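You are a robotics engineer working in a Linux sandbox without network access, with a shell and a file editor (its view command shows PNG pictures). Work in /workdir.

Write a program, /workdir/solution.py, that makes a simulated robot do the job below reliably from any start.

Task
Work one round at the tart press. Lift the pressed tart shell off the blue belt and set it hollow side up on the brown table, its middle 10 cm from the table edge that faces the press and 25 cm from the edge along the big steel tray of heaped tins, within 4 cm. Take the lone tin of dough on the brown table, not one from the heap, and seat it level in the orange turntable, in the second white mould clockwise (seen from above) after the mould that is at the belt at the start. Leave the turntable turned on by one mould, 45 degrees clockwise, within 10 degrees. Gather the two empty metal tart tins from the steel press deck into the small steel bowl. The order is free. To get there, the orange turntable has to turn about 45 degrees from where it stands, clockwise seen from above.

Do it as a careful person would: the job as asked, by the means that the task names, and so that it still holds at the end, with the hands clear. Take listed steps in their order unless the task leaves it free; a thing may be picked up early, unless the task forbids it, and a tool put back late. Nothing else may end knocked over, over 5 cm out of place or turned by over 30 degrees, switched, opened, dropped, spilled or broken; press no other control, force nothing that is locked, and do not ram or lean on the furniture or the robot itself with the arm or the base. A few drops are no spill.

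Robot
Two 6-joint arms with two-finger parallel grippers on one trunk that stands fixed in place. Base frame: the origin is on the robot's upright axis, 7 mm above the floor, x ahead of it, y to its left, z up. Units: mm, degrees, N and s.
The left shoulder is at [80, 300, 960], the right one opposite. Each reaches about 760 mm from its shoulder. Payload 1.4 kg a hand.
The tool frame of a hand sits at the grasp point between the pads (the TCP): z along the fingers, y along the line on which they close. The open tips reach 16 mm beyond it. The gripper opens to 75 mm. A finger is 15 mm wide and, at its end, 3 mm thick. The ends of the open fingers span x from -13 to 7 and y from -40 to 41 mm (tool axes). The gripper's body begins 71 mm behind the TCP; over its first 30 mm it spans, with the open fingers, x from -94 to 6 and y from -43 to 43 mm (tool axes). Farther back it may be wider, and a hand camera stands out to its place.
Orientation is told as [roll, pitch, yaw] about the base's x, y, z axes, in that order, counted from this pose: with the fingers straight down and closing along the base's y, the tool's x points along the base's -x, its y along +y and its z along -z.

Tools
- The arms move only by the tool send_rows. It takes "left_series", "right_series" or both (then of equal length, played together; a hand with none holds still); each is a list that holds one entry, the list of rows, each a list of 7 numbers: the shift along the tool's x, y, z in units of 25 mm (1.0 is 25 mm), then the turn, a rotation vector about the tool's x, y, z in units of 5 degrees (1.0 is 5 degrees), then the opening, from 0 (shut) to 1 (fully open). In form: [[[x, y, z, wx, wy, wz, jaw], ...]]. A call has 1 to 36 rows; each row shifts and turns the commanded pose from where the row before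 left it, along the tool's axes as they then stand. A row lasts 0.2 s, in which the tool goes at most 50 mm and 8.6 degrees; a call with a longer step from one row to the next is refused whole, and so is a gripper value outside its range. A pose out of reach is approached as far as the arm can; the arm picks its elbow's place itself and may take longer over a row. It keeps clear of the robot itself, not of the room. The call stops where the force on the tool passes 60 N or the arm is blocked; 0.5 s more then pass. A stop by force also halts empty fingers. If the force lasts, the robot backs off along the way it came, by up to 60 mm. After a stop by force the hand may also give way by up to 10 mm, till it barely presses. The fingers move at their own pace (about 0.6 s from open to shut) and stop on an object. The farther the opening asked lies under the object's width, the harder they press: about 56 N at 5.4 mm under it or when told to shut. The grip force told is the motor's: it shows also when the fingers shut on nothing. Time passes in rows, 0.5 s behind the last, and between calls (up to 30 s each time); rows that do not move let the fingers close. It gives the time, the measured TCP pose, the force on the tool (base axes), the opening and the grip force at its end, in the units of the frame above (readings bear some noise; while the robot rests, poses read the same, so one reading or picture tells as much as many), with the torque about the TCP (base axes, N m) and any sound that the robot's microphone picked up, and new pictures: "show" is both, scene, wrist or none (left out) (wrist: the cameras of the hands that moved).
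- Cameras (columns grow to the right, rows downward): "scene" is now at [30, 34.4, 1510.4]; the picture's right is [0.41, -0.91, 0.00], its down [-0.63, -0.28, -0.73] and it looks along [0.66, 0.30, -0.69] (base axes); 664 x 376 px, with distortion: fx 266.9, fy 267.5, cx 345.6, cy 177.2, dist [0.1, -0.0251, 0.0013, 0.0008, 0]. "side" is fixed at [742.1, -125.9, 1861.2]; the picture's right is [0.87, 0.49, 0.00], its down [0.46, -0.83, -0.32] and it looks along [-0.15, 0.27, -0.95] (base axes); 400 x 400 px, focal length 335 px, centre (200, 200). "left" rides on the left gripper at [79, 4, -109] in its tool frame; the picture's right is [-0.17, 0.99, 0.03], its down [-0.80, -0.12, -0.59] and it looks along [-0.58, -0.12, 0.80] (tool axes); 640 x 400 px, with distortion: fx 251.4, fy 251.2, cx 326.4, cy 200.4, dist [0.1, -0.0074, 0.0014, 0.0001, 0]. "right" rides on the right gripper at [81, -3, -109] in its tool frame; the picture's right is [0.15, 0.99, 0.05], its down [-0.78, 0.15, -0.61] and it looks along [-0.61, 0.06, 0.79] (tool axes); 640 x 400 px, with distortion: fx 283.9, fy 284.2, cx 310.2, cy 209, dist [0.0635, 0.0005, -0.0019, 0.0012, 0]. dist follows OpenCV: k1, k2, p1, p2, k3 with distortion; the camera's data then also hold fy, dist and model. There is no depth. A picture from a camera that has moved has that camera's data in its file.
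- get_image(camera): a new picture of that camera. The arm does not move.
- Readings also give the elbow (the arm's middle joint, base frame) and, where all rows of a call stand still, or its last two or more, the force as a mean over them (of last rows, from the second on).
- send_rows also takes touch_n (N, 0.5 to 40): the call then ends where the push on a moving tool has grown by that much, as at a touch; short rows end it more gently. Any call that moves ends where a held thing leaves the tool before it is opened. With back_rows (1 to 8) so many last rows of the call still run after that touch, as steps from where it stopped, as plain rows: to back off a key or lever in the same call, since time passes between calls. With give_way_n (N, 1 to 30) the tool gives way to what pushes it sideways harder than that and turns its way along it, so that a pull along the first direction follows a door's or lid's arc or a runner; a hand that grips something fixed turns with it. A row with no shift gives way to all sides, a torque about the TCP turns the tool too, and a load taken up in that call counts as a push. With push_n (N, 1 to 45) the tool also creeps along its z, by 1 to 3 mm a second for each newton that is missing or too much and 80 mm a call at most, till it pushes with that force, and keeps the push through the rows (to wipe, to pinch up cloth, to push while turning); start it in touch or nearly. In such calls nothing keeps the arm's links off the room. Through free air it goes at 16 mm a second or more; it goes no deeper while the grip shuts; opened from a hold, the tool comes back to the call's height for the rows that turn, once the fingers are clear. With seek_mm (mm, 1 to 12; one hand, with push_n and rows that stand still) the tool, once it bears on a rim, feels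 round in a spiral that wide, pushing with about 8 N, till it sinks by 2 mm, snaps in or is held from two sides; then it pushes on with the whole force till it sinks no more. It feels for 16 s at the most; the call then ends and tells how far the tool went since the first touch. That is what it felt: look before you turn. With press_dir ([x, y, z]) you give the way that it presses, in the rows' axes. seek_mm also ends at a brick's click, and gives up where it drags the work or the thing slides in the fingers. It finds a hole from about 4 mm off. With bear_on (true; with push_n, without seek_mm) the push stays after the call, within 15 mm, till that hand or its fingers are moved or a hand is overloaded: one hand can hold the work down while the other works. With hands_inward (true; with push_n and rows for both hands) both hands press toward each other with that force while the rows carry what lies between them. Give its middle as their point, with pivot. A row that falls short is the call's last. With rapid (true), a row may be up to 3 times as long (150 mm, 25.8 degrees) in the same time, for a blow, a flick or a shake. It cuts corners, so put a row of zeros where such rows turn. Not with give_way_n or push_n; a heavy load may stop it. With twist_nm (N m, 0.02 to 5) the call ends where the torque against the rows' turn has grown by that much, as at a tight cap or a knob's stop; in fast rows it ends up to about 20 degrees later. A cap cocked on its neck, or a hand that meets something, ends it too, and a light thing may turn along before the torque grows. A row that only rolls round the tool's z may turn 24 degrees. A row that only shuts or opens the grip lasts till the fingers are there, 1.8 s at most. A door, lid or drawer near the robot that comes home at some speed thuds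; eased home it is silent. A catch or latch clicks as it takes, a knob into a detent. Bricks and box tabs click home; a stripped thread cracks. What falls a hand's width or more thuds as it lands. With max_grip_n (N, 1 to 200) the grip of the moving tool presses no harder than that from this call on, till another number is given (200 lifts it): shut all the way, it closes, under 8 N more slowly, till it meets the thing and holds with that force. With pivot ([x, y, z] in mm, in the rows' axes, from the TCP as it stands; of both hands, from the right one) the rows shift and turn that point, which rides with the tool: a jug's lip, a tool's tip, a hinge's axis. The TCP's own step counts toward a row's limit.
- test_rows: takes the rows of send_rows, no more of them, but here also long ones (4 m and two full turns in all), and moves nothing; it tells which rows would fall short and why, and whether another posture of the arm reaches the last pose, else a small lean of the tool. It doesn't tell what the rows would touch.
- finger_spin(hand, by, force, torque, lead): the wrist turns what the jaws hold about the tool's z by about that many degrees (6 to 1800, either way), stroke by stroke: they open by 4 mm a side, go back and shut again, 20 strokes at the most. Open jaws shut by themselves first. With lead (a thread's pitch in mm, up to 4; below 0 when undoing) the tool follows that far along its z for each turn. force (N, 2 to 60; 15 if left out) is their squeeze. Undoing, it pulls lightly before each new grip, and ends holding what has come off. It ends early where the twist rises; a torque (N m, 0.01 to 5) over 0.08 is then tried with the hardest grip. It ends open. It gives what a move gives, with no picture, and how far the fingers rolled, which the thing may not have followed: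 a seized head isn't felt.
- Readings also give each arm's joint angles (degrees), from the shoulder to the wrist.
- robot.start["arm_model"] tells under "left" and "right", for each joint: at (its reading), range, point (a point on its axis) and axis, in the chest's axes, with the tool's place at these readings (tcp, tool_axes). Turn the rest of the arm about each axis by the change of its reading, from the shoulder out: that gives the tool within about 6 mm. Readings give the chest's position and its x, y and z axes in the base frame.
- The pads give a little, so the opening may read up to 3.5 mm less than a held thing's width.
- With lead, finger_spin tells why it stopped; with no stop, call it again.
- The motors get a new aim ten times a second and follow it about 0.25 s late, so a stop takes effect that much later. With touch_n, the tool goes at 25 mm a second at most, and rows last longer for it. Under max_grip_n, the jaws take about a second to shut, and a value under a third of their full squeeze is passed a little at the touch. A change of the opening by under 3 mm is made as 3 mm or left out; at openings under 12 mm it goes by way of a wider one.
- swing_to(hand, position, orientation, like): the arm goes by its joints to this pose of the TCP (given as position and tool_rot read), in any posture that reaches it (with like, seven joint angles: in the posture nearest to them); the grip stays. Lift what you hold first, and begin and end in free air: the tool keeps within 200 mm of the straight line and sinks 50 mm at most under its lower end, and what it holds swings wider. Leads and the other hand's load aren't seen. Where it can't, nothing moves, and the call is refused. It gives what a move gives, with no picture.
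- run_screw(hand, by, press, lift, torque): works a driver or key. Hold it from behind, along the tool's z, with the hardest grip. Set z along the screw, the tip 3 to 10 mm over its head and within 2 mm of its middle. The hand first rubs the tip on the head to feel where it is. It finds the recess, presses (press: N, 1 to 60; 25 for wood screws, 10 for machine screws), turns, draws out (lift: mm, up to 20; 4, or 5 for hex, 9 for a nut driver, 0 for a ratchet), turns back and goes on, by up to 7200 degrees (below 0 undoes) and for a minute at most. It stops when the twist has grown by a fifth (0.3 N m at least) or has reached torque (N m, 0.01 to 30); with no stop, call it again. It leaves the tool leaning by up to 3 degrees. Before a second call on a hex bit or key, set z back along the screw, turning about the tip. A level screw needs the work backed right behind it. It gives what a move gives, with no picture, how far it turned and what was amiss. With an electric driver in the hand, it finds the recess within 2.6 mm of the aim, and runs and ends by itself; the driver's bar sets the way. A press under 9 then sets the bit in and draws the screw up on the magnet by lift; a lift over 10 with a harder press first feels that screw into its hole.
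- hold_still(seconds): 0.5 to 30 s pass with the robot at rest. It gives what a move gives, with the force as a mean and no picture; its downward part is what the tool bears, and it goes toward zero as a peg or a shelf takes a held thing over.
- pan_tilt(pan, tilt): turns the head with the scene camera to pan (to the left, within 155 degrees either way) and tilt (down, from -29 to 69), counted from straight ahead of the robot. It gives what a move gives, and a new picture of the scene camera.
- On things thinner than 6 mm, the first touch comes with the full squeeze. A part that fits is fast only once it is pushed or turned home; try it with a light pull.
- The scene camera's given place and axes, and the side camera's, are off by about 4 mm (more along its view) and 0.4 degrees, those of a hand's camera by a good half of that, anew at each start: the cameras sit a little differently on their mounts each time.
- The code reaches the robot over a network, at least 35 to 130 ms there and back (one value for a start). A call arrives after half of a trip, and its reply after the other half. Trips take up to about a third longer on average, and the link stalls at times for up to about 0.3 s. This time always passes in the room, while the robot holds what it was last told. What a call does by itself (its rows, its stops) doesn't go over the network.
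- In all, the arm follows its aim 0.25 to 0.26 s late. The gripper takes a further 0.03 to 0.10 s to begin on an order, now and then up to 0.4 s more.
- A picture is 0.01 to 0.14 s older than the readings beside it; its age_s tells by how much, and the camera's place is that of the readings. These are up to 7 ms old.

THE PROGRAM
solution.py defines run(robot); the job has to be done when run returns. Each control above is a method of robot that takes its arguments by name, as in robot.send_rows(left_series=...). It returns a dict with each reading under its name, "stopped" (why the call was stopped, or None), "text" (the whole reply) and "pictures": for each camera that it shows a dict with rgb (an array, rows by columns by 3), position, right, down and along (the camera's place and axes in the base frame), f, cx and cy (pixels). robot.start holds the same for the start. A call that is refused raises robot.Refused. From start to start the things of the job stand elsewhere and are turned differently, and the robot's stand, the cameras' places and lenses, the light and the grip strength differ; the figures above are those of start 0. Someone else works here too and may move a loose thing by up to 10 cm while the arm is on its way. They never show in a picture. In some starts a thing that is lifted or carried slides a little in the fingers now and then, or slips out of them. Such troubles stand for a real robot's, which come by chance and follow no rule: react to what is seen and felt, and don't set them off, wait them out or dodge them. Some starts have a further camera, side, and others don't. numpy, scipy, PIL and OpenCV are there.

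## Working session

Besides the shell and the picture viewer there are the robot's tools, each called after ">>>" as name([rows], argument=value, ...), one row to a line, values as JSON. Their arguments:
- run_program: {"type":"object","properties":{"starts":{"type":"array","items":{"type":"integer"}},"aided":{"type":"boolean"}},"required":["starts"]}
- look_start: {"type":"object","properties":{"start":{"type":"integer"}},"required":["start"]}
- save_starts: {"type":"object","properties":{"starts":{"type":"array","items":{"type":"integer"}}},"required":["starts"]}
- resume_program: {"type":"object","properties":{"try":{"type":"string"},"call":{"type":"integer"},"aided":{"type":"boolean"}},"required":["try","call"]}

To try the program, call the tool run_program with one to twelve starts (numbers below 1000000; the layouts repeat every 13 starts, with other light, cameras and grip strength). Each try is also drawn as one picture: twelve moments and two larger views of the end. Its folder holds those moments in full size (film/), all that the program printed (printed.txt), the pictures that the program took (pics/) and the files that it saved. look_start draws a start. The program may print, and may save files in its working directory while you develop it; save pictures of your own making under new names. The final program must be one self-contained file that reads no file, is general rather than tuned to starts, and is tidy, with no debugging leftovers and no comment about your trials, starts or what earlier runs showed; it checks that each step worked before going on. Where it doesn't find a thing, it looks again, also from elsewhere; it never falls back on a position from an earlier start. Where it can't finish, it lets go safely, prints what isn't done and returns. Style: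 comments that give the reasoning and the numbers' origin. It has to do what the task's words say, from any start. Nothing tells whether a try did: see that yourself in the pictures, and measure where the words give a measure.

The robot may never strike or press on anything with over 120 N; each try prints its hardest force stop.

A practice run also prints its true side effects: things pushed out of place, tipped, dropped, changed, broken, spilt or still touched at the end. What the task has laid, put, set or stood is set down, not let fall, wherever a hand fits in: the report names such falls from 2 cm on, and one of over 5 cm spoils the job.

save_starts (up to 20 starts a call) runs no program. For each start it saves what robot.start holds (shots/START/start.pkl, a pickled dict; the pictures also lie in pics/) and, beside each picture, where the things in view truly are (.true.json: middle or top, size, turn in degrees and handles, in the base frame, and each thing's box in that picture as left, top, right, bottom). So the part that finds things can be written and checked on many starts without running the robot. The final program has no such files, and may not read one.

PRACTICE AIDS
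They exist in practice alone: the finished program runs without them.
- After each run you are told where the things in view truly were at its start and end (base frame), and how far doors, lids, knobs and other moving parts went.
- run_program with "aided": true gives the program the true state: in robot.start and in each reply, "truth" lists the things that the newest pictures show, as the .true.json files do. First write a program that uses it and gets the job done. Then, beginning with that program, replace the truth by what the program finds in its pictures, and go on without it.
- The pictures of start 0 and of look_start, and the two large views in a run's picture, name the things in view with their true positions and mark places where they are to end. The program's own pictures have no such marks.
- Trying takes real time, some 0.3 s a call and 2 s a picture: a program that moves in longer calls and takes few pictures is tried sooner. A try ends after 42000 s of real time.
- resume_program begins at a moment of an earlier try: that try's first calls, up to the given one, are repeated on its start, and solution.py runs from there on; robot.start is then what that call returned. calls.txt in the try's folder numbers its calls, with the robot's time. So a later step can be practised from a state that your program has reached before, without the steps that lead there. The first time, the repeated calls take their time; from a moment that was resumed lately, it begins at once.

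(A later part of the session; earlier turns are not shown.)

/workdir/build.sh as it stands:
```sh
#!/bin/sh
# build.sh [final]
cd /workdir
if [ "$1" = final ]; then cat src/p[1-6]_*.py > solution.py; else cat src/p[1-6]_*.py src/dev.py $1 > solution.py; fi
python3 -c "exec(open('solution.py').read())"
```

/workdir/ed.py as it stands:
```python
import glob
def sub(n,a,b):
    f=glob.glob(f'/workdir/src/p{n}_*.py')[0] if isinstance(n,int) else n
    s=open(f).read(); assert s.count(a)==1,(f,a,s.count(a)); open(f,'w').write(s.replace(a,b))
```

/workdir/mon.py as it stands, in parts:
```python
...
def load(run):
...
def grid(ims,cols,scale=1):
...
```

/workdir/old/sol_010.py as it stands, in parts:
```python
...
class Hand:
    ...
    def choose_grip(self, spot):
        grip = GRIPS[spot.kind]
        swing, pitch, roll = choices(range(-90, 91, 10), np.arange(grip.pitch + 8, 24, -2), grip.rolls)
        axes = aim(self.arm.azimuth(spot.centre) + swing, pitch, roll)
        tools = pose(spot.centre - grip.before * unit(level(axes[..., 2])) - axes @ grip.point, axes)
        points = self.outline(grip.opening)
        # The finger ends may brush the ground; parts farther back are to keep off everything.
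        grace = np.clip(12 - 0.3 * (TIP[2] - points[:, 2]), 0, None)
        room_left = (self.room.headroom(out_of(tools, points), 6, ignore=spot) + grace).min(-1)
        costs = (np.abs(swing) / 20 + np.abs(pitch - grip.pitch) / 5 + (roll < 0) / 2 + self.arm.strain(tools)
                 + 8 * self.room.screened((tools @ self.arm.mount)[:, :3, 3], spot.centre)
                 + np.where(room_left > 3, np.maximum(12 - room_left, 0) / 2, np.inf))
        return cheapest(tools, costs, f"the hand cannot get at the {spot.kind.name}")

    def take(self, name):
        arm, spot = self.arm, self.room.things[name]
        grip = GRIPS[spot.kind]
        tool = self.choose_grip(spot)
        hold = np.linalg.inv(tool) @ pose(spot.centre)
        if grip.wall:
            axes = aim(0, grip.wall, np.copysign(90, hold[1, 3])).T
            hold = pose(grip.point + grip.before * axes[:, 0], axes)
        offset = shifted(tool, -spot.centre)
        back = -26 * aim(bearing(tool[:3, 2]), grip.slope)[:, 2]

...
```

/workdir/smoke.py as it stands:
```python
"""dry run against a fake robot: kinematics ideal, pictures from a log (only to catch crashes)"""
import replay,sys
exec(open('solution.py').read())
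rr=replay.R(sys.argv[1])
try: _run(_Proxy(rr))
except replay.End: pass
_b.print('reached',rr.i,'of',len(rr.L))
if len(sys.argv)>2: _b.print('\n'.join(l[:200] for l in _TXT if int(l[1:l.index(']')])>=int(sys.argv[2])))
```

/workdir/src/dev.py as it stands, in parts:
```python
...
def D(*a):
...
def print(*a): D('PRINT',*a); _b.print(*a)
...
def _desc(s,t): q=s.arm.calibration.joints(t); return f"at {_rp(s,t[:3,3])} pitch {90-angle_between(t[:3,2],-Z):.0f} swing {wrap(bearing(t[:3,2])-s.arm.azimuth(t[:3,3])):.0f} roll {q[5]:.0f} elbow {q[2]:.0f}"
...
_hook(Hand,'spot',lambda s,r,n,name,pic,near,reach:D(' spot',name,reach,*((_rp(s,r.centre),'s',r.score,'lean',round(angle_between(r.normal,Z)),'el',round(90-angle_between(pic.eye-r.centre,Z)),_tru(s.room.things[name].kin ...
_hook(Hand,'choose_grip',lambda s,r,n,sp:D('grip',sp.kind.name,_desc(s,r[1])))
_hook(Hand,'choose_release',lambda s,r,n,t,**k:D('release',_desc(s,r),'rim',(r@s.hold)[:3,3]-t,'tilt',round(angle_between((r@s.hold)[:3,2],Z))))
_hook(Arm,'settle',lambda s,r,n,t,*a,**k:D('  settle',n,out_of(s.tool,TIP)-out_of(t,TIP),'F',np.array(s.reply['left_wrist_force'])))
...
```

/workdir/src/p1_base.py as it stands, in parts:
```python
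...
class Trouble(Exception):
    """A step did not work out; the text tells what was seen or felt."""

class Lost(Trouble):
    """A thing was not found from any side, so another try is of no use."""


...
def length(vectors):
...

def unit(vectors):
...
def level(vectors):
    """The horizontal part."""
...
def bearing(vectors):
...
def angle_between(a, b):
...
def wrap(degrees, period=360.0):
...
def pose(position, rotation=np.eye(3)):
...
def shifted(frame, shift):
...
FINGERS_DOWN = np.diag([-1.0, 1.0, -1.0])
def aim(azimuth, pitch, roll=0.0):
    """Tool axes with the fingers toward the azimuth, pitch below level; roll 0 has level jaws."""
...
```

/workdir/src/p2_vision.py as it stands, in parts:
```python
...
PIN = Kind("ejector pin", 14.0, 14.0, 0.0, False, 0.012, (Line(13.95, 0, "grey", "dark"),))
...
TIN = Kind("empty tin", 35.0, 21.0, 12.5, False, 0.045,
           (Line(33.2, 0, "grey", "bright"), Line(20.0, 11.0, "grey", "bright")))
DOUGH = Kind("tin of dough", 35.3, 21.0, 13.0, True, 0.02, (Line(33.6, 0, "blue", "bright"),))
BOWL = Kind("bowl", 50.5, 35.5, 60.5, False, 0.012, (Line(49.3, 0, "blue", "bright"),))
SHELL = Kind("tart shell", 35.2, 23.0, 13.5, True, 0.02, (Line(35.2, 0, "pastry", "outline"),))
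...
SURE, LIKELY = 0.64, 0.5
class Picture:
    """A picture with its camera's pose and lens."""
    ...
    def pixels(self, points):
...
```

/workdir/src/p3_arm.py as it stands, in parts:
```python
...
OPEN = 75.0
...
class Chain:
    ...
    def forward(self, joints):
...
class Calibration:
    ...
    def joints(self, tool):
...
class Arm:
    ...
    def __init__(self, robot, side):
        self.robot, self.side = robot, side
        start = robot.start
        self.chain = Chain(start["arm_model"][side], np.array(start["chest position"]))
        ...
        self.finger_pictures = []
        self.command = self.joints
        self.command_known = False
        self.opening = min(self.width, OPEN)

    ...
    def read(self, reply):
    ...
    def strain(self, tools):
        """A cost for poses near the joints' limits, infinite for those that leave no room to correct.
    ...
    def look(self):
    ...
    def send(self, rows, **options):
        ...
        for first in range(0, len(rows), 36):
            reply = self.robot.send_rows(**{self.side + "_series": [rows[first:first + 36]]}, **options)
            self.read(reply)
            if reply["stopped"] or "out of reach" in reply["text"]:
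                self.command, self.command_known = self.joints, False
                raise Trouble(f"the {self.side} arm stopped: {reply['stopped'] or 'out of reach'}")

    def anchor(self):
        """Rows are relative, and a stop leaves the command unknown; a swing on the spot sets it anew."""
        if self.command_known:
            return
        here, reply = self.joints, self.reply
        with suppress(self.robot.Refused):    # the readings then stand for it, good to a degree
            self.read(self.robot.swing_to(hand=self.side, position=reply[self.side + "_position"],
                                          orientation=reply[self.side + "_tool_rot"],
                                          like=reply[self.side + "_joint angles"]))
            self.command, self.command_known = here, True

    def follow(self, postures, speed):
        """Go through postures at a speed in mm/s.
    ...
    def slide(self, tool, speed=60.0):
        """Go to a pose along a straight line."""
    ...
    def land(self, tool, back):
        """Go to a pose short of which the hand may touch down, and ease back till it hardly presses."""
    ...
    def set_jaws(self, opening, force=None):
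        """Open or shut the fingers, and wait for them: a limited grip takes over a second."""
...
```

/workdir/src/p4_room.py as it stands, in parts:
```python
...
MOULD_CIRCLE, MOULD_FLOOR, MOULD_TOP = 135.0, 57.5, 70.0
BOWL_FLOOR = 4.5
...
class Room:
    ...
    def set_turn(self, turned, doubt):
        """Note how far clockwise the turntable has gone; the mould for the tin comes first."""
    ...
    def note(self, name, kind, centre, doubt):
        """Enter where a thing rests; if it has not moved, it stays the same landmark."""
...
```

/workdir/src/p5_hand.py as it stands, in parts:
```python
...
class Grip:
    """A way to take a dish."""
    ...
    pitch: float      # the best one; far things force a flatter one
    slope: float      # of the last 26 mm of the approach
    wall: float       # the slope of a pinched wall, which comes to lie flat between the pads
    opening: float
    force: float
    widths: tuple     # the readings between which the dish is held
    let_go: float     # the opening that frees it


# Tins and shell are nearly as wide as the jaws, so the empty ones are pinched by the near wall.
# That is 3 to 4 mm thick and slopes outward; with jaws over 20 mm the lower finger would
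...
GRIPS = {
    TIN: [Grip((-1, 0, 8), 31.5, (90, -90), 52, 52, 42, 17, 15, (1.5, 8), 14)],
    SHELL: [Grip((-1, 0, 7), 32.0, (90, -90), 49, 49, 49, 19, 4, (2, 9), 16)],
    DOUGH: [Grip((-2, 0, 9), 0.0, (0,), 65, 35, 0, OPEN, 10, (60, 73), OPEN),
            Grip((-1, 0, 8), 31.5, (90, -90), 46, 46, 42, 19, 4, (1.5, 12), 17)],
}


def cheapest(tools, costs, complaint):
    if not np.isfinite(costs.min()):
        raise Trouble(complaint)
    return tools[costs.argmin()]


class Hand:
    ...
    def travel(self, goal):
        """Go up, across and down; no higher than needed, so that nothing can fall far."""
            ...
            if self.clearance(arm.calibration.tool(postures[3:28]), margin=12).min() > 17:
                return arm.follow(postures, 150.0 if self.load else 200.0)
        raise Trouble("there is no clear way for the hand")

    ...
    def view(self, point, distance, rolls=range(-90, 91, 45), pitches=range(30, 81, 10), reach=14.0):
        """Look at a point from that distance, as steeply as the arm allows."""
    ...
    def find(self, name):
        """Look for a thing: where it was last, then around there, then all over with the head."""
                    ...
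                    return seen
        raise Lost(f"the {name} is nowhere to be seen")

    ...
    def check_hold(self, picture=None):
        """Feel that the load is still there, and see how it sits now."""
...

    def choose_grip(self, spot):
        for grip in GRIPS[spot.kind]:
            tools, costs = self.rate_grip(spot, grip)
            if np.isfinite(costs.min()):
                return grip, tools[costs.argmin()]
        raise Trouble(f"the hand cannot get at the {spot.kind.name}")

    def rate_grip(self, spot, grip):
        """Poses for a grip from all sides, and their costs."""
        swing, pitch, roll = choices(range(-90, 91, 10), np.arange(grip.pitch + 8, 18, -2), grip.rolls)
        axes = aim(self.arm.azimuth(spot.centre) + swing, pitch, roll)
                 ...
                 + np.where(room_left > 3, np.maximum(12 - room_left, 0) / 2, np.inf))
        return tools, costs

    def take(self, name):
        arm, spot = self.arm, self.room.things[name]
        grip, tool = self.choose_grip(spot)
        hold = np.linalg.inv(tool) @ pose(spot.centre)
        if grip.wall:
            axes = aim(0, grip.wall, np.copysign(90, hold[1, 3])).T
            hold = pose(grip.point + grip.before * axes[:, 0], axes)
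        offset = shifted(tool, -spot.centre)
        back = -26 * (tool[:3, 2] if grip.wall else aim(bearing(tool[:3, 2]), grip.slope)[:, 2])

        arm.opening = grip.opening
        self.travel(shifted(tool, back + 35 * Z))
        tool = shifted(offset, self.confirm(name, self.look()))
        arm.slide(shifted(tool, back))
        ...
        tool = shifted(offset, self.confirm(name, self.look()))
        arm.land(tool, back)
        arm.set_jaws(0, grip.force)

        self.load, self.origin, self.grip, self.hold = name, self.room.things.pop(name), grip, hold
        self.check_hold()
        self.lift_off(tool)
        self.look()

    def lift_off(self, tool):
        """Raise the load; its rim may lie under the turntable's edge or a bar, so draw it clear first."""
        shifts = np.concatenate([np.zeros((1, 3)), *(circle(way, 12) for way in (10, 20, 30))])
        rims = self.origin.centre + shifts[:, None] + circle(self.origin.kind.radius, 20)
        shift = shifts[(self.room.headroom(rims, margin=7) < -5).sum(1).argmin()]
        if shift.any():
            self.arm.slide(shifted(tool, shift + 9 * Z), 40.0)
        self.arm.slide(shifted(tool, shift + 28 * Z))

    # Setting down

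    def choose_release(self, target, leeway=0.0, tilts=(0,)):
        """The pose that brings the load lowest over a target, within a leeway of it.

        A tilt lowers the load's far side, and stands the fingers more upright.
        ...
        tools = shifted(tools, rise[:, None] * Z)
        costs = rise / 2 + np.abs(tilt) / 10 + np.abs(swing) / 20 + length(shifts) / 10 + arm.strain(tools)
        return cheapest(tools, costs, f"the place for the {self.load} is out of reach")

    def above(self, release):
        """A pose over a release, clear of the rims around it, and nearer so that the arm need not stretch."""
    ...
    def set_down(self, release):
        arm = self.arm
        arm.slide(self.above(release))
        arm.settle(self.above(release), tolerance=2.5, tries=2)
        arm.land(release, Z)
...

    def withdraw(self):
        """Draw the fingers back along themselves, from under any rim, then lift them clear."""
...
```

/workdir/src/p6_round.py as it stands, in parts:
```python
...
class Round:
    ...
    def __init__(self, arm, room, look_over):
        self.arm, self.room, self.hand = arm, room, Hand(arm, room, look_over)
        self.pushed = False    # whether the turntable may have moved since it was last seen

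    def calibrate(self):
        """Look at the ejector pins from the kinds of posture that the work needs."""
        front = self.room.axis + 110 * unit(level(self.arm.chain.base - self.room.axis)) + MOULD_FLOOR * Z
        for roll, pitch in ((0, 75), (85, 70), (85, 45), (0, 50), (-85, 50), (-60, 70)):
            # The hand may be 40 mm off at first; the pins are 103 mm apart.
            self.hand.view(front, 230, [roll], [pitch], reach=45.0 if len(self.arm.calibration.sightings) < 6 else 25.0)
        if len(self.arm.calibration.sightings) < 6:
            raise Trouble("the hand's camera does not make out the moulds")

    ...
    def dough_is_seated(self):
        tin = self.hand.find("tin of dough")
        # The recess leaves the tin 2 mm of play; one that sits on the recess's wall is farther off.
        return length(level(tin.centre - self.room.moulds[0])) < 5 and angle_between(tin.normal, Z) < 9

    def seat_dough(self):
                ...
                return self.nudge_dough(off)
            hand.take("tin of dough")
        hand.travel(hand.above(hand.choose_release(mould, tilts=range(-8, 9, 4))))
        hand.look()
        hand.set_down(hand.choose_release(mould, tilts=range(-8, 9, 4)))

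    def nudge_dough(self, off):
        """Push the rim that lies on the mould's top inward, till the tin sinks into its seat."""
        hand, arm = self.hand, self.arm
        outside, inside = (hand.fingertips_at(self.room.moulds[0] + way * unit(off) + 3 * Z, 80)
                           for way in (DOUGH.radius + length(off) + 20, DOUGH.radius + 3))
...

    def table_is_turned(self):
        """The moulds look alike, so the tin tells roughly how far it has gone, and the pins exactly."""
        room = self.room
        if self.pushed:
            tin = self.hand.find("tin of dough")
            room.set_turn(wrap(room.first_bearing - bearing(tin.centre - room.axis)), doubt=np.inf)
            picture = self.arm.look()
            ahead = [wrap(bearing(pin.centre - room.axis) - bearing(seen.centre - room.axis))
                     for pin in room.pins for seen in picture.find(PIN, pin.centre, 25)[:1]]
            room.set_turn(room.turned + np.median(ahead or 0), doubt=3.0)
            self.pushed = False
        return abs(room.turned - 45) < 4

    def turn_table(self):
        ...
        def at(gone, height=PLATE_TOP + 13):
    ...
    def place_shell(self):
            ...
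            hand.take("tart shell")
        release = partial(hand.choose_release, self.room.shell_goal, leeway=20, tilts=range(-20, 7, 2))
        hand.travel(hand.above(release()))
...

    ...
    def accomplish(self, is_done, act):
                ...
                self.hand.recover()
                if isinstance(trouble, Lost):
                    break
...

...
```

View /workdir/start0/pics/000_scene.png

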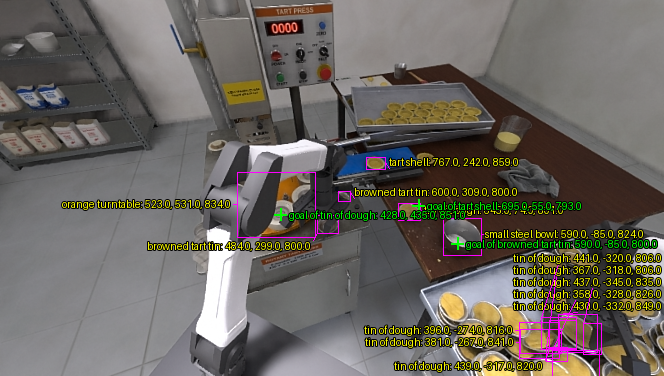

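```bash
cd /workdir && cat > tmp/e.py <<'EOF'
from ed import sub
sub(1,'''class Lost(Trouble):
    """A thing was not found from any side, so another try is of no use."""''','''class Hopeless(Trouble):
    """Trouble that the same try would meet again."""''')
# anchor
sub(3,'''        self.command = self.joints
        self.command_known = False
''','''        self.command = self.joints
''')
sub(3,'''            reply = self.robot.send_rows(**{self.side + "_series": [rows[first:first + 36]]}, **options)
            self.read(reply)
            if reply["stopped"] or "out of reach" in reply["text"]:
                self.command, self.command_known = self.joints, False
''','''            try:
                reply = self.robot.send_rows(**{self.side + "_series": [rows[first:first + 36]]}, **options)
            except self.robot.Refused as refusal:
                raise Trouble(f"a move was refused: {refusal}") from refusal
            self.read(reply)
            if reply["stopped"] or "out of reach" in reply["text"]:
                self.command = self.joints
''')
sub(3,'''        """Rows are relative, and a stop leaves the command unknown; a swing on the spot sets it anew."""
        if self.command_known:
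            return
        here, reply = self.joints, self.reply
        with suppress(self.robot.Refused):    # the readings then stand for it, good to a degree
            self.read(self.robot.swing_to(hand=self.side, position=reply[self.side + "_position"],
                                          orientation=reply[self.side + "_tool_rot"],
                                          like=reply[self.side + "_joint angles"]))
            self.command, self.command_known = here, True
''','''        """Rows are relative, so their errors add up; a swing on the spot sets the command anew."""
        tool = self.chain.forward(self.command)
        angles = Rotation.from_matrix(tool[:3, :3] @ FINGERS_DOWN).as_euler("xyz", degrees=True)
        with suppress(self.robot.Refused):    # the sum of the rows then stands for it, good to a degree
            self.read(self.robot.swing_to(hand=self.side, position=tool[:3, 3].tolist(), orientation=angles.tolist(),
                                          like=self.reply[self.side + "_joint angles"]))
''')
sub(5,'''                return arm.follow(postures, 150.0 if self.load else 200.0)
        raise Trouble("there is no clear way for the hand")''','''                return arm.follow(postures, 150.0 if self.load else 200.0)
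        raise Trouble("there is no clear way for the hand")''')
sub(5,'''    TIN: [Grip((-1, 0, 8), 31.5, (90, -90), 52, 52, 42, 17, 15, (1.5, 8), 14)],
    SHELL: [Grip((-1, 0, 7), 32.0, (90, -90), 49, 49, 49, 19, 4, (2, 9), 16)],
    DOUGH: [Grip((-2, 0, 9), 0.0, (0,), 65, 35, 0, OPEN, 10, (60, 73), OPEN),
            Grip((-1, 0, 8), 31.5, (90, -90), 46, 46, 42, 19, 4, (1.5, 12), 17)],
}
''','''    TIN: Grip((-1, 0, 8), 31.5, (90, -90), 52, 17, wall=42, force=15, widths=(1.5, 8), let_go=14),
    SHELL: Grip((-1, 0, 7), 32.0, (90, -90), 49, 19, wall=49, force=4, widths=(2, 9), let_go=16),
    DOUGH: Grip((-2, 0, 9), 0.0, (0,), 65, OPEN, slope=35, force=10, widths=(60, 73)),
}
# Shut fingertips aimed 7 mm too deep rest on a full tin with some 3 N, as soft as the stretched arm is.
DRAG = Grip((-1, 0, 7), 18.0, (90, -90), 35, 0)
''')
sub(5,'''    slope: float      # of the last 26 mm of the approach
    wall: float       # the slope of a pinched wall, which comes to lie flat between the pads
    opening: float
    force: float
    widths: tuple     # the readings between which the dish is held
    let_go: float     # the opening that frees it
''','''    opening: float
    slope: float = 0     # of the last 26 mm of the approach, unless that runs along the fingers
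    wall: float = 0      # the slope of a pinched wall, which comes to lie flat between the pads
    force: float = 0
    widths: tuple = ()    # the readings between which the dish is held
    let_go: float = OPEN    # the opening that frees it
''')
sub(5,'''        raise Trouble(complaint)''','''        raise Hopeless(complaint)''')
sub(5,'raise Lost(','raise Hopeless(')
sub(5,'''    def choose_grip(self, spot):
        for grip in GRIPS[spot.kind]:
            tools, costs = self.rate_grip(spot, grip)
            if np.isfinite(costs.min()):
                return grip, tools[costs.argmin()]
        raise Trouble(f"the hand cannot get at the {spot.kind.name}")

    def rate_grip(self, spot, grip):
        """Poses for a grip from all sides, and their costs."""
''','''    def choose_grip(self, spot, grip):
        """Of the poses for a grip from all sides, the one with most room, ease and view."""
''')
sub(5,'''        return tools, costs

    def take(self, name):
        arm, spot = self.arm, self.room.things[name]
        grip, tool = self.choose_grip(spot)
        hold = np.linalg.inv(tool) @ pose(spot.centre)
        if grip.wall:
            axes = aim(0, grip.wall, np.copysign(90, hold[1, 3])).T
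            hold = pose(grip.point + grip.before * axes[:, 0], axes)
        offset = shifted(tool, -spot.centre)
        back = -26 * (tool[:3, 2] if grip.wall else aim(bearing(tool[:3, 2]), grip.slope)[:, 2])

        arm.opening = grip.opening
        self.travel(shifted(tool, back + 35 * Z))
''','''        return cheapest(tools, costs, f"the hand cannot get at the {spot.kind.name}")

    def approach(self, name, grip):
        """Bring the fingers to a thing, looking twice more on the way; gives the pose aimed at."""
        arm, spot = self.arm, self.room.things[name]
        tool = self.choose_grip(spot, grip)
        offset = shifted(tool, -spot.centre)
        back = -26 * (aim(bearing(tool[:3, 2]), grip.slope)[:, 2] if grip.slope else tool[:3, 2])
        arm.opening = grip.opening
        self.travel(shifted(tool, back + 35 * Z))
        arm.anchor()
''')
sub(5,'''        arm.land(tool, back)
        arm.set_jaws(0, grip.force)

        self.load, self.origin, self.grip, self.hold = name, self.room.things.pop(name), grip, hold
        self.check_hold()
        self.lift_off(tool)
        self.look()
''','''        arm.land(tool, back)
        return tool

    def take(self, name):
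        grip = GRIPS[self.room.things[name].kind]
        tool = self.approach(name, grip)
        axes = aim(0, grip.wall, np.copysign(90, self.arm.joints[5])).T if grip.wall else tool[:3, :3].T
        self.grip, self.hold = grip, pose(grip.point + grip.before * axes[:, 0], axes)
        self.arm.set_jaws(0, grip.force)
        self.load, self.origin = name, self.room.things.pop(name)
        self.check_hold()
        self.lift_off(tool)
        self.look()

    def draw_nearer(self, name):
        """Drag a full tin that is too far for a grip, where the camera under the hand would meet the table."""
        tool = self.approach(name, DRAG)
        shift = 60 * unit(level(self.arm.chain.base - tool[:3, 3]))
        self.room.note(name, DOUGH, self.room.things[name].centre + shift, doubt=np.inf)
        self.arm.slide(shifted(tool, shift), 30.0)
        self.withdraw()
''')
sub(5,'''    def choose_release(self, target, leeway=0.0, tilts=(0,)):''','''    def choose_release(self, target, tilts, leeway=0.0, highest=30.0):''')
sub(5,'''        costs = rise / 2 + np.abs(tilt) / 10 + np.abs(swing) / 20 + length(shifts) / 10 + arm.strain(tools)
        return cheapest(tools, costs, f"the place for the {self.load} is out of reach")''','''        costs = (np.where(rise < highest, rise / 2, np.inf) + np.abs(tilt) / 10 + np.abs(swing) / 20
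                 + length(shifts) / 10 + arm.strain(tools))
        return cheapest(tools, costs, f"the place for the {self.load} is taken or out of reach")''')
sub(5,'''        arm = self.arm
        arm.slide(self.above(release))''','''        arm = self.arm
        arm.anchor()
        arm.slide(self.above(release))''')
# round
sub(6,'''        self.pushed = False    # whether the turntable may have moved since it was last seen
''','''        self.seated = False    # whether the tin of dough was in its mould when it was last seen
        self.pushed = False    # whether the turntable may have moved since it was last seen
''')
sub(6,'''            self.hand.view(front, 230, [roll], [pitch], reach=45.0 if len(self.arm.calibration.sightings) < 6 else 25.0)
        if len(self.arm.calibration.sightings) < 6:''','''            with suppress(Hopeless):
                self.hand.view(front, 230, [roll], [pitch], reach=45.0 if len(sightings) < 6 else 25.0)
        if len(sightings) < 6:''')
sub(6,'''        front = self.room.axis + 110''','''        sightings = self.arm.calibration.sightings
        front = self.room.axis + 110''')
sub(6,'''        # The recess leaves the tin 2 mm of play; one that sits on the recess's wall is farther off.
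        return length(level(tin.centre - self.room.moulds[0])) < 5 and angle_between(tin.normal, Z) < 9
''','''        if self.pushed:
            self.measure_turn(tin)
        # The recess leaves the tin 2 mm of play; one that sits on the recess's wall is farther off.
        self.seated = length(level(tin.centre - self.room.moulds[0])) < 5 and angle_between(tin.normal, Z) < 9
        return self.seated
''')
sub(6,'''            hand.take("tin of dough")
        hand.travel(hand.above(hand.choose_release(mould, tilts=range(-8, 9, 4))))
        hand.look()
        hand.set_down(hand.choose_release(mould, tilts=range(-8, 9, 4)))
''','''            try:
                hand.take("tin of dough")
            except Hopeless:
                return hand.draw_nearer("tin of dough")
        release = partial(hand.choose_release, mould, range(-8, 9, 4))
        hand.travel(hand.above(release()))
        hand.look()
        hand.set_down(release())
''')
sub(6,'''    def table_is_turned(self):
        """The moulds look alike, so the tin tells roughly how far it has gone, and the pins exactly."""
        room = self.room
        if self.pushed:
            tin = self.hand.find("tin of dough")
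            room.set_turn(wrap(room.first_bearing - bearing(tin.centre - room.axis)), doubt=np.inf)
            picture = self.arm.look()
            ahead = [wrap(bearing(pin.centre - room.axis) - bearing(seen.centre - room.axis))
                     for pin in room.pins for seen in picture.find(PIN, pin.centre, 25)[:1]]
            room.set_turn(room.turned + np.median(ahead or 0), doubt=3.0)
            self.pushed = False
        return abs(room.turned - 45) < 4
''','''    def measure_turn(self, tin):
        """The moulds look alike, so the tin tells roughly how far they have gone, and the pins exactly."""
        room, spoke = self.room, level(tin.centre - self.room.axis)
        if abs(length(spoke) - MOULD_CIRCLE) < 10:
            room.set_turn(wrap(room.first_bearing - bearing(spoke)), doubt=np.inf)
        picture = self.hand.view(room.moulds[0], 240)
        ahead = [wrap(bearing(pin.centre - room.axis) - bearing(seen.centre - room.axis))
                 for pin in room.pins for seen in picture.find(PIN, pin.centre, 35)[:1]]
        room.set_turn(room.turned + np.median(ahead or 0), doubt=3.0)
        self.pushed = False

    def table_is_turned(self):
        if not (self.dough_is_seated() if self.pushed else self.seated):
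            raise Hopeless("the turntable is not turned on without the tin in its mould")
        return abs(self.room.turned - 45) < 4
''')
sub(6,'''self.room.shell_goal, leeway=20, tilts=range(-20, 7, 2))''','''self.room.shell_goal, range(-20, 7, 2), leeway=20, highest=13)''')
sub(6,'isinstance(trouble, Lost)','isinstance(trouble, Hopeless)')
sub('src/dev.py',"lambda s,r,n,sp:D('grip',sp.kind.name,_desc(s,r[1]))","lambda s,r,n,sp,g:D('grip',sp.kind.name,_desc(s,r))")
sub('src/dev.py',"lambda s,r,n,t,**k:D('release'","lambda s,r,n,t,*a,**k:D('release'")
EOF
python3 - <<'EOF'
import sys; sys.path.insert(0,'/workdir')
exec(open('/workdir/tmp/e.py').read())
EOF
./build.sh && cat replay.py && python3 - <<'EOF'
import pickle,numpy as np
for rn in ['010_start0','010_start7','011_start5']:
    L=pickle.load(open(f'/workdir/runs/{rn}/log.pkl','rb'))
    print(rn,[(i,r['tag'][-28:]) for i,r in enumerate(L) if 'gathered' in r['tag'] and r.get('pictures')])
    for i,r in enumerate(L):
        if r.get('call')=='swing_to': print(i,round(r['time']-L[i-1]['time'],2),np.round(np.array(r['left_position'])-L[i-1]['left_position'],1))
EOF
```

```text
"""replay a logged run offline through the current sources (calls answered from the log)"""
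import sys,numpy as np,mon
class End(BaseException): pass
class R:
    class Refused(Exception): pass
    def __init__(s,run,upto=None): s.L=mon.load(run); s.start=s.L[0]; s.i=0; s.upto=upto
    def __getattr__(s,n):
        def g(**k):
            s.i+=1
            if s.i>=len(s.L) or (s.upto and s.i>s.upto): raise End()
            r=s.L[s.i]
            if r['tag']=='refused': raise s.Refused('x')
            if r['call']!=n: print('DIVERGED at',s.i,n,r['call']); raise End()
            return {k:v for k,v in r.items() if k not in('tag','call','args')}
        return g
010_start0 [(83, 'gathered/find/view/look/look'), (107, 'gathered/find/view/look/look'), (108, 'omplish/tin_is_gathered/look'), (110, 'gathered/find/view/look/look'), (136, 'gathered/find/view/look/look'), (137, 'omplish/tin_is_gathered/look')]
2 0.8 [ 0.  -0.1  0. ]
010_start7 [(92, 'gathered/find/view/look/look'), (114, 'gathered/find/view/look/look'), (115, 'omplish/tin_is_gathered/look'), (117, 'gathered/find/view/look/look'), (139, 'gathered/find/view/look/look'), (140, 'omplish/tin_is_gathered/look')]
2 0.7 [0.3 0.4 0. ]
011_start5 [(313, 'gathered/find/view/look/look'), (338, 'gathered/find/view/look/look'), (339, 'omplish/tin_is_gathered/look'), (341, 'gathered/find/view/look/look'), (368, 'gathered/find/view/look/look'), (369, 'omplish/tin_is_gathered/look')]
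2 0.8 [0.2 0.3 0. ]
72 0.8 [ 0.4 -0.5 -0.7]
```

```bash
cd /workdir && python3 - <<'EOF'
import mon,cv2,numpy as np
ims=[]
for rn in ['010_start0','010_start1','010_start7','010_start8','011_start5']:
    L=mon.load('runs/'+rn)
    for i,r in enumerate(L):
        if r['tag'].endswith('tin_is_gathered/look'):
            t=[t for t in r['truth'] if t['name']=='small steel bowl'][0]
            b=t.get('box') or t.get('boxes')
            if isinstance(b,dict): b=b['left']
            cx,cy=int((b[0]+b[2])/2),int((b[1]+b[3])/2)
            im=cv2.copyMakeBorder(r['pictures']['left']['rgb'][:,:,::-1],80,80,80,80,0)[cy:cy+160,cx:cx+160].copy()
            ims.append(im)
            print(rn,i,[(np.round(np.array(x['centre'])-t['centre'],0).tolist(),x.get('tilt')) for x in r['truth'] if x['name']=='browned tart tin' and np.linalg.norm(np.array(x['centre'])-t['centre'])<60])
cv2.imwrite('tmp/a.png',mon.grid(ims[0::2]+ims[1::2],5,1.5))
EOF
```

```text
Traceback (most recent call last):
  File "<stdin>", line 10, in <module>
TypeError: 'NoneType' object is not subscriptable
```

View /workdir/tmp/a.png

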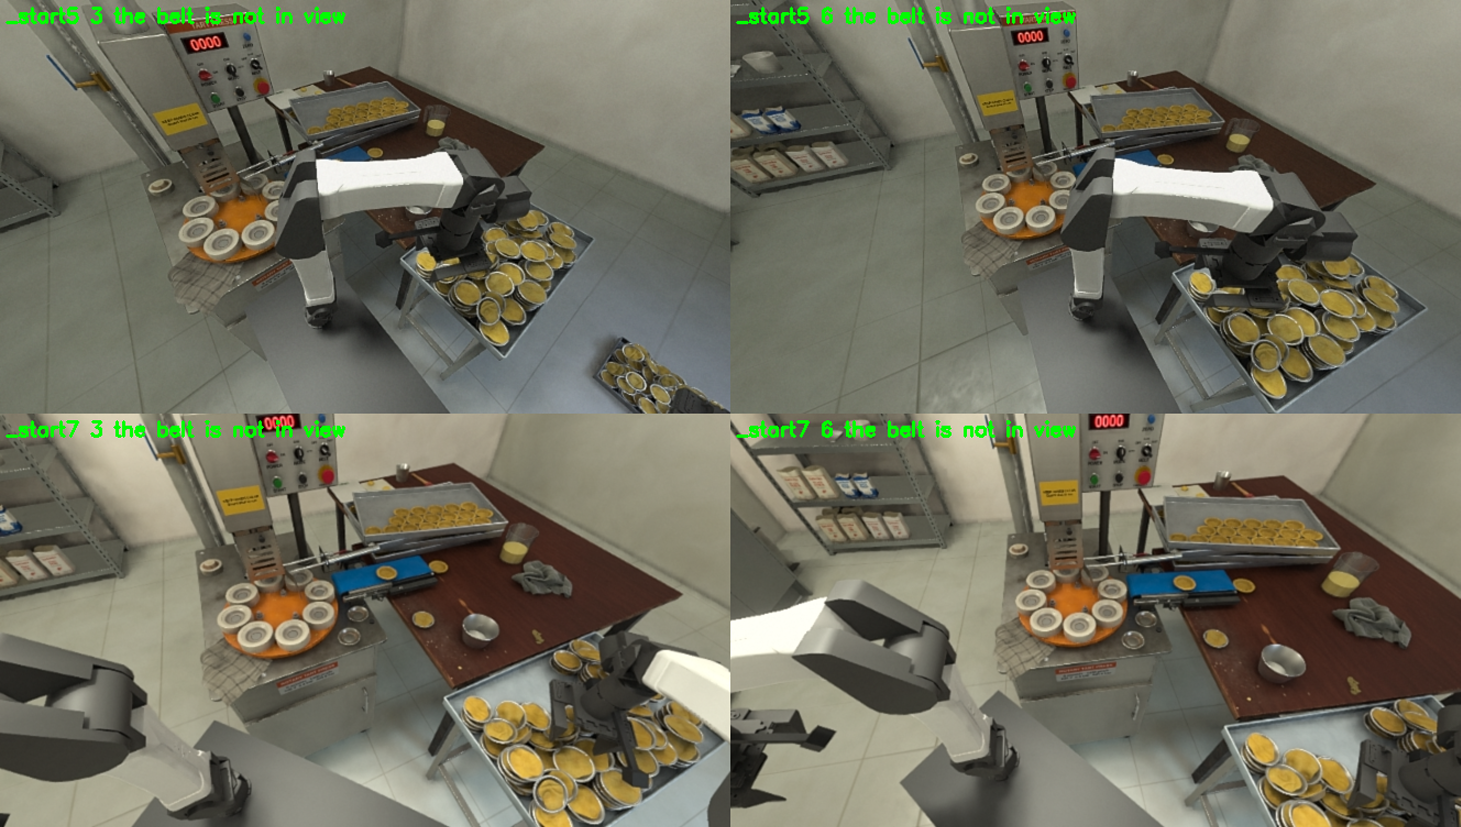

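```bash
cd /workdir && python3 - <<'EOF'
import mon,cv2,numpy as np
exec(open('src/p1_base.py').read()+open('src/p2_vision.py').read())
ims=[]
for rn in ['010_start0','010_start1','010_start7','010_start8','011_start5']:
    L=mon.load('runs/'+rn)
    for i,r in enumerate(L):
        if r['tag'].endswith('tin_is_gathered/look'):
            t=[t for t in r['truth'] if t['name']=='small steel bowl'][0]
            cx,cy=Picture(r['pictures']['left']).pixels(np.array(t['centre'])).astype(int)
            im=cv2.copyMakeBorder(r['pictures']['left']['rgb'][:,:,::-1],90,90,90,90,0)[cy:cy+180,cx:cx+180].copy()
            ims.append(im)
            print(rn,i,[(np.round(np.array(x['centre'])-t['centre'],0).tolist(),x.get('tilt')) for x in r['truth'] if x['name']=='browned tart tin' and np.linalg.norm(np.array(x['centre'])-t['centre'])<60])
cv2.imwrite('tmp/a.png',mon.grid(ims[0::2]+ims[1::2],5,1.4))
EOF
```

```text
010_start0 108 [([0.0, 0.0, -20.0], 0)]
010_start0 137 [([0.0, 0.0, -20.0], 0), ([0.0, 0.0, -16.0], 0)]
010_start1 106 [([0.0, 0.0, -20.0], 0)]
010_start1 131 [([0.0, 0.0, -20.0], 0), ([0.0, 0.0, -16.0], 0)]
010_start7 115 [([0.0, 1.0, -19.0], 0)]
010_start7 140 [([0.0, 0.0, -19.0], 0), ([0.0, 2.0, -14.0], 3)]
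010_start8 100 [([0.0, 0.0, -20.0], 0)]
010_start8 132 [([0.0, 0.0, -20.0], 0), ([0.0, 0.0, -16.0], 0)]
011_start5 339 [([0.0, 1.0, -20.0], 0)]
011_start5 369 [([0.0, 0.0, -20.0], 0), ([-6.0, -3.0, -12.0], 15)]
```

View /workdir/tmp/a.png

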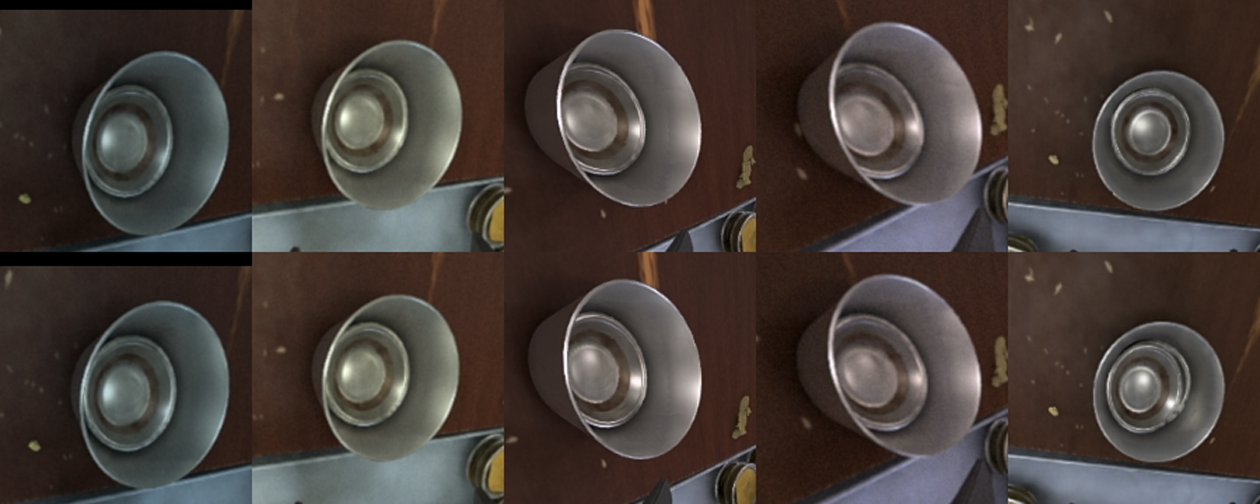

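```bash
cd /workdir && cat > t24.py <<'EOF'
import mon,cv2,numpy as np,sys
exec(open('src/p1_base.py').read()+open('src/p2_vision.py').read())
for rn in sys.argv[1:]:
    L=mon.load(rn); out=[]
    for i,r in enumerate(L):
        if 'left' not in r.get('pictures',{}) or i==0: continue
        t=[t for t in r['truth'] if t['name']=='small steel bowl']
        if not t: continue
        t=t[0]; p=Picture(r['pictures']['left']); c=np.array(t['centre'])+30*Z
        if length(p.eye-c)>330 or unit(p.eye-c)[2]<0.85: continue
        b=p.find(BOWL,c,45)
        if not b: continue
        n=sum(x['name']=='browned tart tin' and np.linalg.norm(np.array(x['centre'])-t['centre'])<25 for x in r['truth'])
        f=p.find(TIN,b[0].centre-43*b[0].normal,12,0.3,0.5,lean=10.0)
        out.append(f"{i}:n{n}:{f[0].score:.2f}" if f else f"{i}:n{n}:-")
    print(rn[-10:],*out)
EOF
python3 t24.py runs/010_start* runs/011_start* runs/003_start0 runs/003_start2 runs/003_start8 runs/009_start*
```

```text
010_start0
010_start1
010_start5 138:n1:0.84 139:n1:0.84 217:n2:0.83 218:n2:0.84
010_start7
010_start8
011_start5 338:n1:0.84 339:n1:0.84 368:n2:0.81 369:n2:0.86
011_start8
003_start0
003_start2
003_start8
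009_start0
009_start1
009_start3
009_start5
009_start7
009_start8
```

```bash
cd /workdir && sed -i 's/unit(p.eye-c)\[2\]<0.85/unit(p.eye-c)[2]<0.7/; s/b=p.find(BOWL,c,45)/b=p.find(BOWL,c,45,lean=8.)/' t24.py && python3 t24.py runs/010_start* runs/011_start* runs/003_start0 runs/003_start2 runs/003_start8; python3 - <<'EOF'
import mon,numpy as np
exec(open('src/p1_base.py').read()+open('src/p2_vision.py').read())
L=mon.load('runs/010_start0'); r=L[108]
t=[t for t in r['truth'] if t['name']=='small steel bowl'][0]; p=Picture(r['pictures']['left']); c=np.array(t['centre'])+30*Z
print(t,p.eye-c,p.find(BOWL,c,45,0.3))
EOF
```

```text
010_start0 107:n1:0.82 108:n1:0.82 136:n2:0.80 137:n2:0.80
010_start1 98:n0:0.44 105:n1:0.85 106:n1:0.85 130:n2:0.82 131:n2:0.80
010_start5 131:n0:0.43 138:n1:0.84 139:n1:0.83 210:n1:0.77 217:n2:0.83 218:n2:0.83
010_start7 114:n1:0.70 115:n1:0.70 139:n2:0.74
010_start8 99:n1:0.72 100:n1:0.71 131:n2:0.77 132:n2:0.77
011_start5 328:n0:0.45 338:n1:0.85 339:n1:0.84 357:n1:0.75 368:n2:0.82 369:n2:0.87
011_start8 356:n1:0.73 357:n1:0.74 384:n2:0.81 385:n2:0.81
003_start0
003_start2
003_start8
{'name': 'small steel bowl', 'centre': [584.0, -82.0, 824.0], 'size': [100.0, 98.0, 61.0], 'yaw': -47.0, 'tilt': 0, 'foot_top_z': [793.0, 854.0]} [-61.8 119.9 192.8] [Sighting(centre=array([578.84127547, -90.04767384, 862.77266801]), normal=array([-0.00199444,  0.08935447,  0.99599789]), score=np.float64(0.8363426460160149))]
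```

```bash
cd /workdir && cat > replay.py <<'EOF'
"""replay a logged run offline through the current sources (calls answered from the log, loosely)"""
import sys,numpy as np,mon
class End(BaseException): pass
class R:
    class Refused(Exception): pass
    def __init__(s,run,upto=None): s.L=mon.load(run); s.start=s.last=s.L[0]; s.i=0; s.upto=upto; s.extra=0
    def __getattr__(s,n):
        def g(**k):
            while True:
                if s.i+1>=len(s.L) or (s.upto and s.i+1>s.upto) or s.extra>400: raise End()
                r=s.L[s.i+1]
                if r.get('call')==n: s.i+=1; break
                if n=='swing_to' or (n=='send_rows' and r.get('call') in('get_image','pan_tilt')): r=s.last; s.extra+=1; break
                s.i+=1
                if 'left_position' in r: s.last=r
            if 'left_position' in r: s.last=r
            return {k:v for k,v in r.items() if k not in('tag','call','args')}
        return g
EOF
python3 - <<'EOF'
from ed import sub
sub(6,'''        if np.isfinite(last.doubt) or length(level(last.centre - room.things["bowl"].centre)) > BOWL.radius:
            hand.find(name)
            return False
        # It left the fingers over the bowl, but may have jumped out.
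        bowl = hand.find("bowl").centre
        picture = self.arm.look()
        if hand.spot(name, picture, bowl, 160):
            return False
        del room.things[name]
        room.tins_in_bowl += 1
        return True
''','''        if np.isinf(last.doubt) and length(level(last.centre - room.things["bowl"].centre)) < BOWL.radius:
            # It left the fingers over the bowl. Two tins nest and look like one,
            # so it also has to show that none has jumped out.
            bowl, picture = hand.find("bowl").centre, self.arm.look()
            inside = bowl + (BOWL_FLOOR + TIN.height - BOWL.height) * Z
            if picture.find(TIN, inside, 12, LIKELY, 0.5, lean=10.0) and not hand.spot(name, picture, bowl, 160):
                del room.things[name]
                room.tins_in_bowl += 1
                return True
        hand.find(name)
        return False
''')
EOF
./build.sh && python3 smoke.py runs/010_start0 | tail -8; python3 smoke.py runs/010_start7 | tail -8
```

```text
Trouble: the tin of dough is not between the fingers.
reached 142 of 143
Trouble: the tin of dough does not show where it was.
Trouble: the first empty tin is not between the fingers.
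Trouble: the second empty tin is not between the fingers.
The round is done.
reached 145 of 146
```

```bash
cd /workdir && cat runs/010_start0/printed.txt runs/010_start7/printed.txt | cut -c1-200; python3 smoke.py runs/010_start7 85 | grep -n "jaws\|PRINT\|land" | head
```

```text
The round is done.
Trouble: the tin of dough does not show where it was.
The round is done.
14:[92]   land 2 [ 0.9 -0.4  1.9] F [-3.1  1.6  1.5]
15:[93]   jaws (16,) 15.80 0.00
27:[110]   land 4 [ 8.5 -0.2  4.1] F [-5.1  0.1  3.8]
28:[111]   jaws (0, 15) 3.10 17.20
38:[120]   land 1 [0.1 0.1 0.1] F [-0.3  0.1  0.7]
39:[120] PRINT Trouble: the first empty tin is not between the fingers.
40:[121]   jaws (14,) 13.90 0.10
54:[138]   land 3 [-0.3 -1.3  2.4] F [-2.7 -0.2  5.5]
55:[139]   jaws (0, 15) 3.20 16.80
65:[151]   land 3 [-8.9  8.5 39.6] F [-7.4  4.7 -1.8]
```

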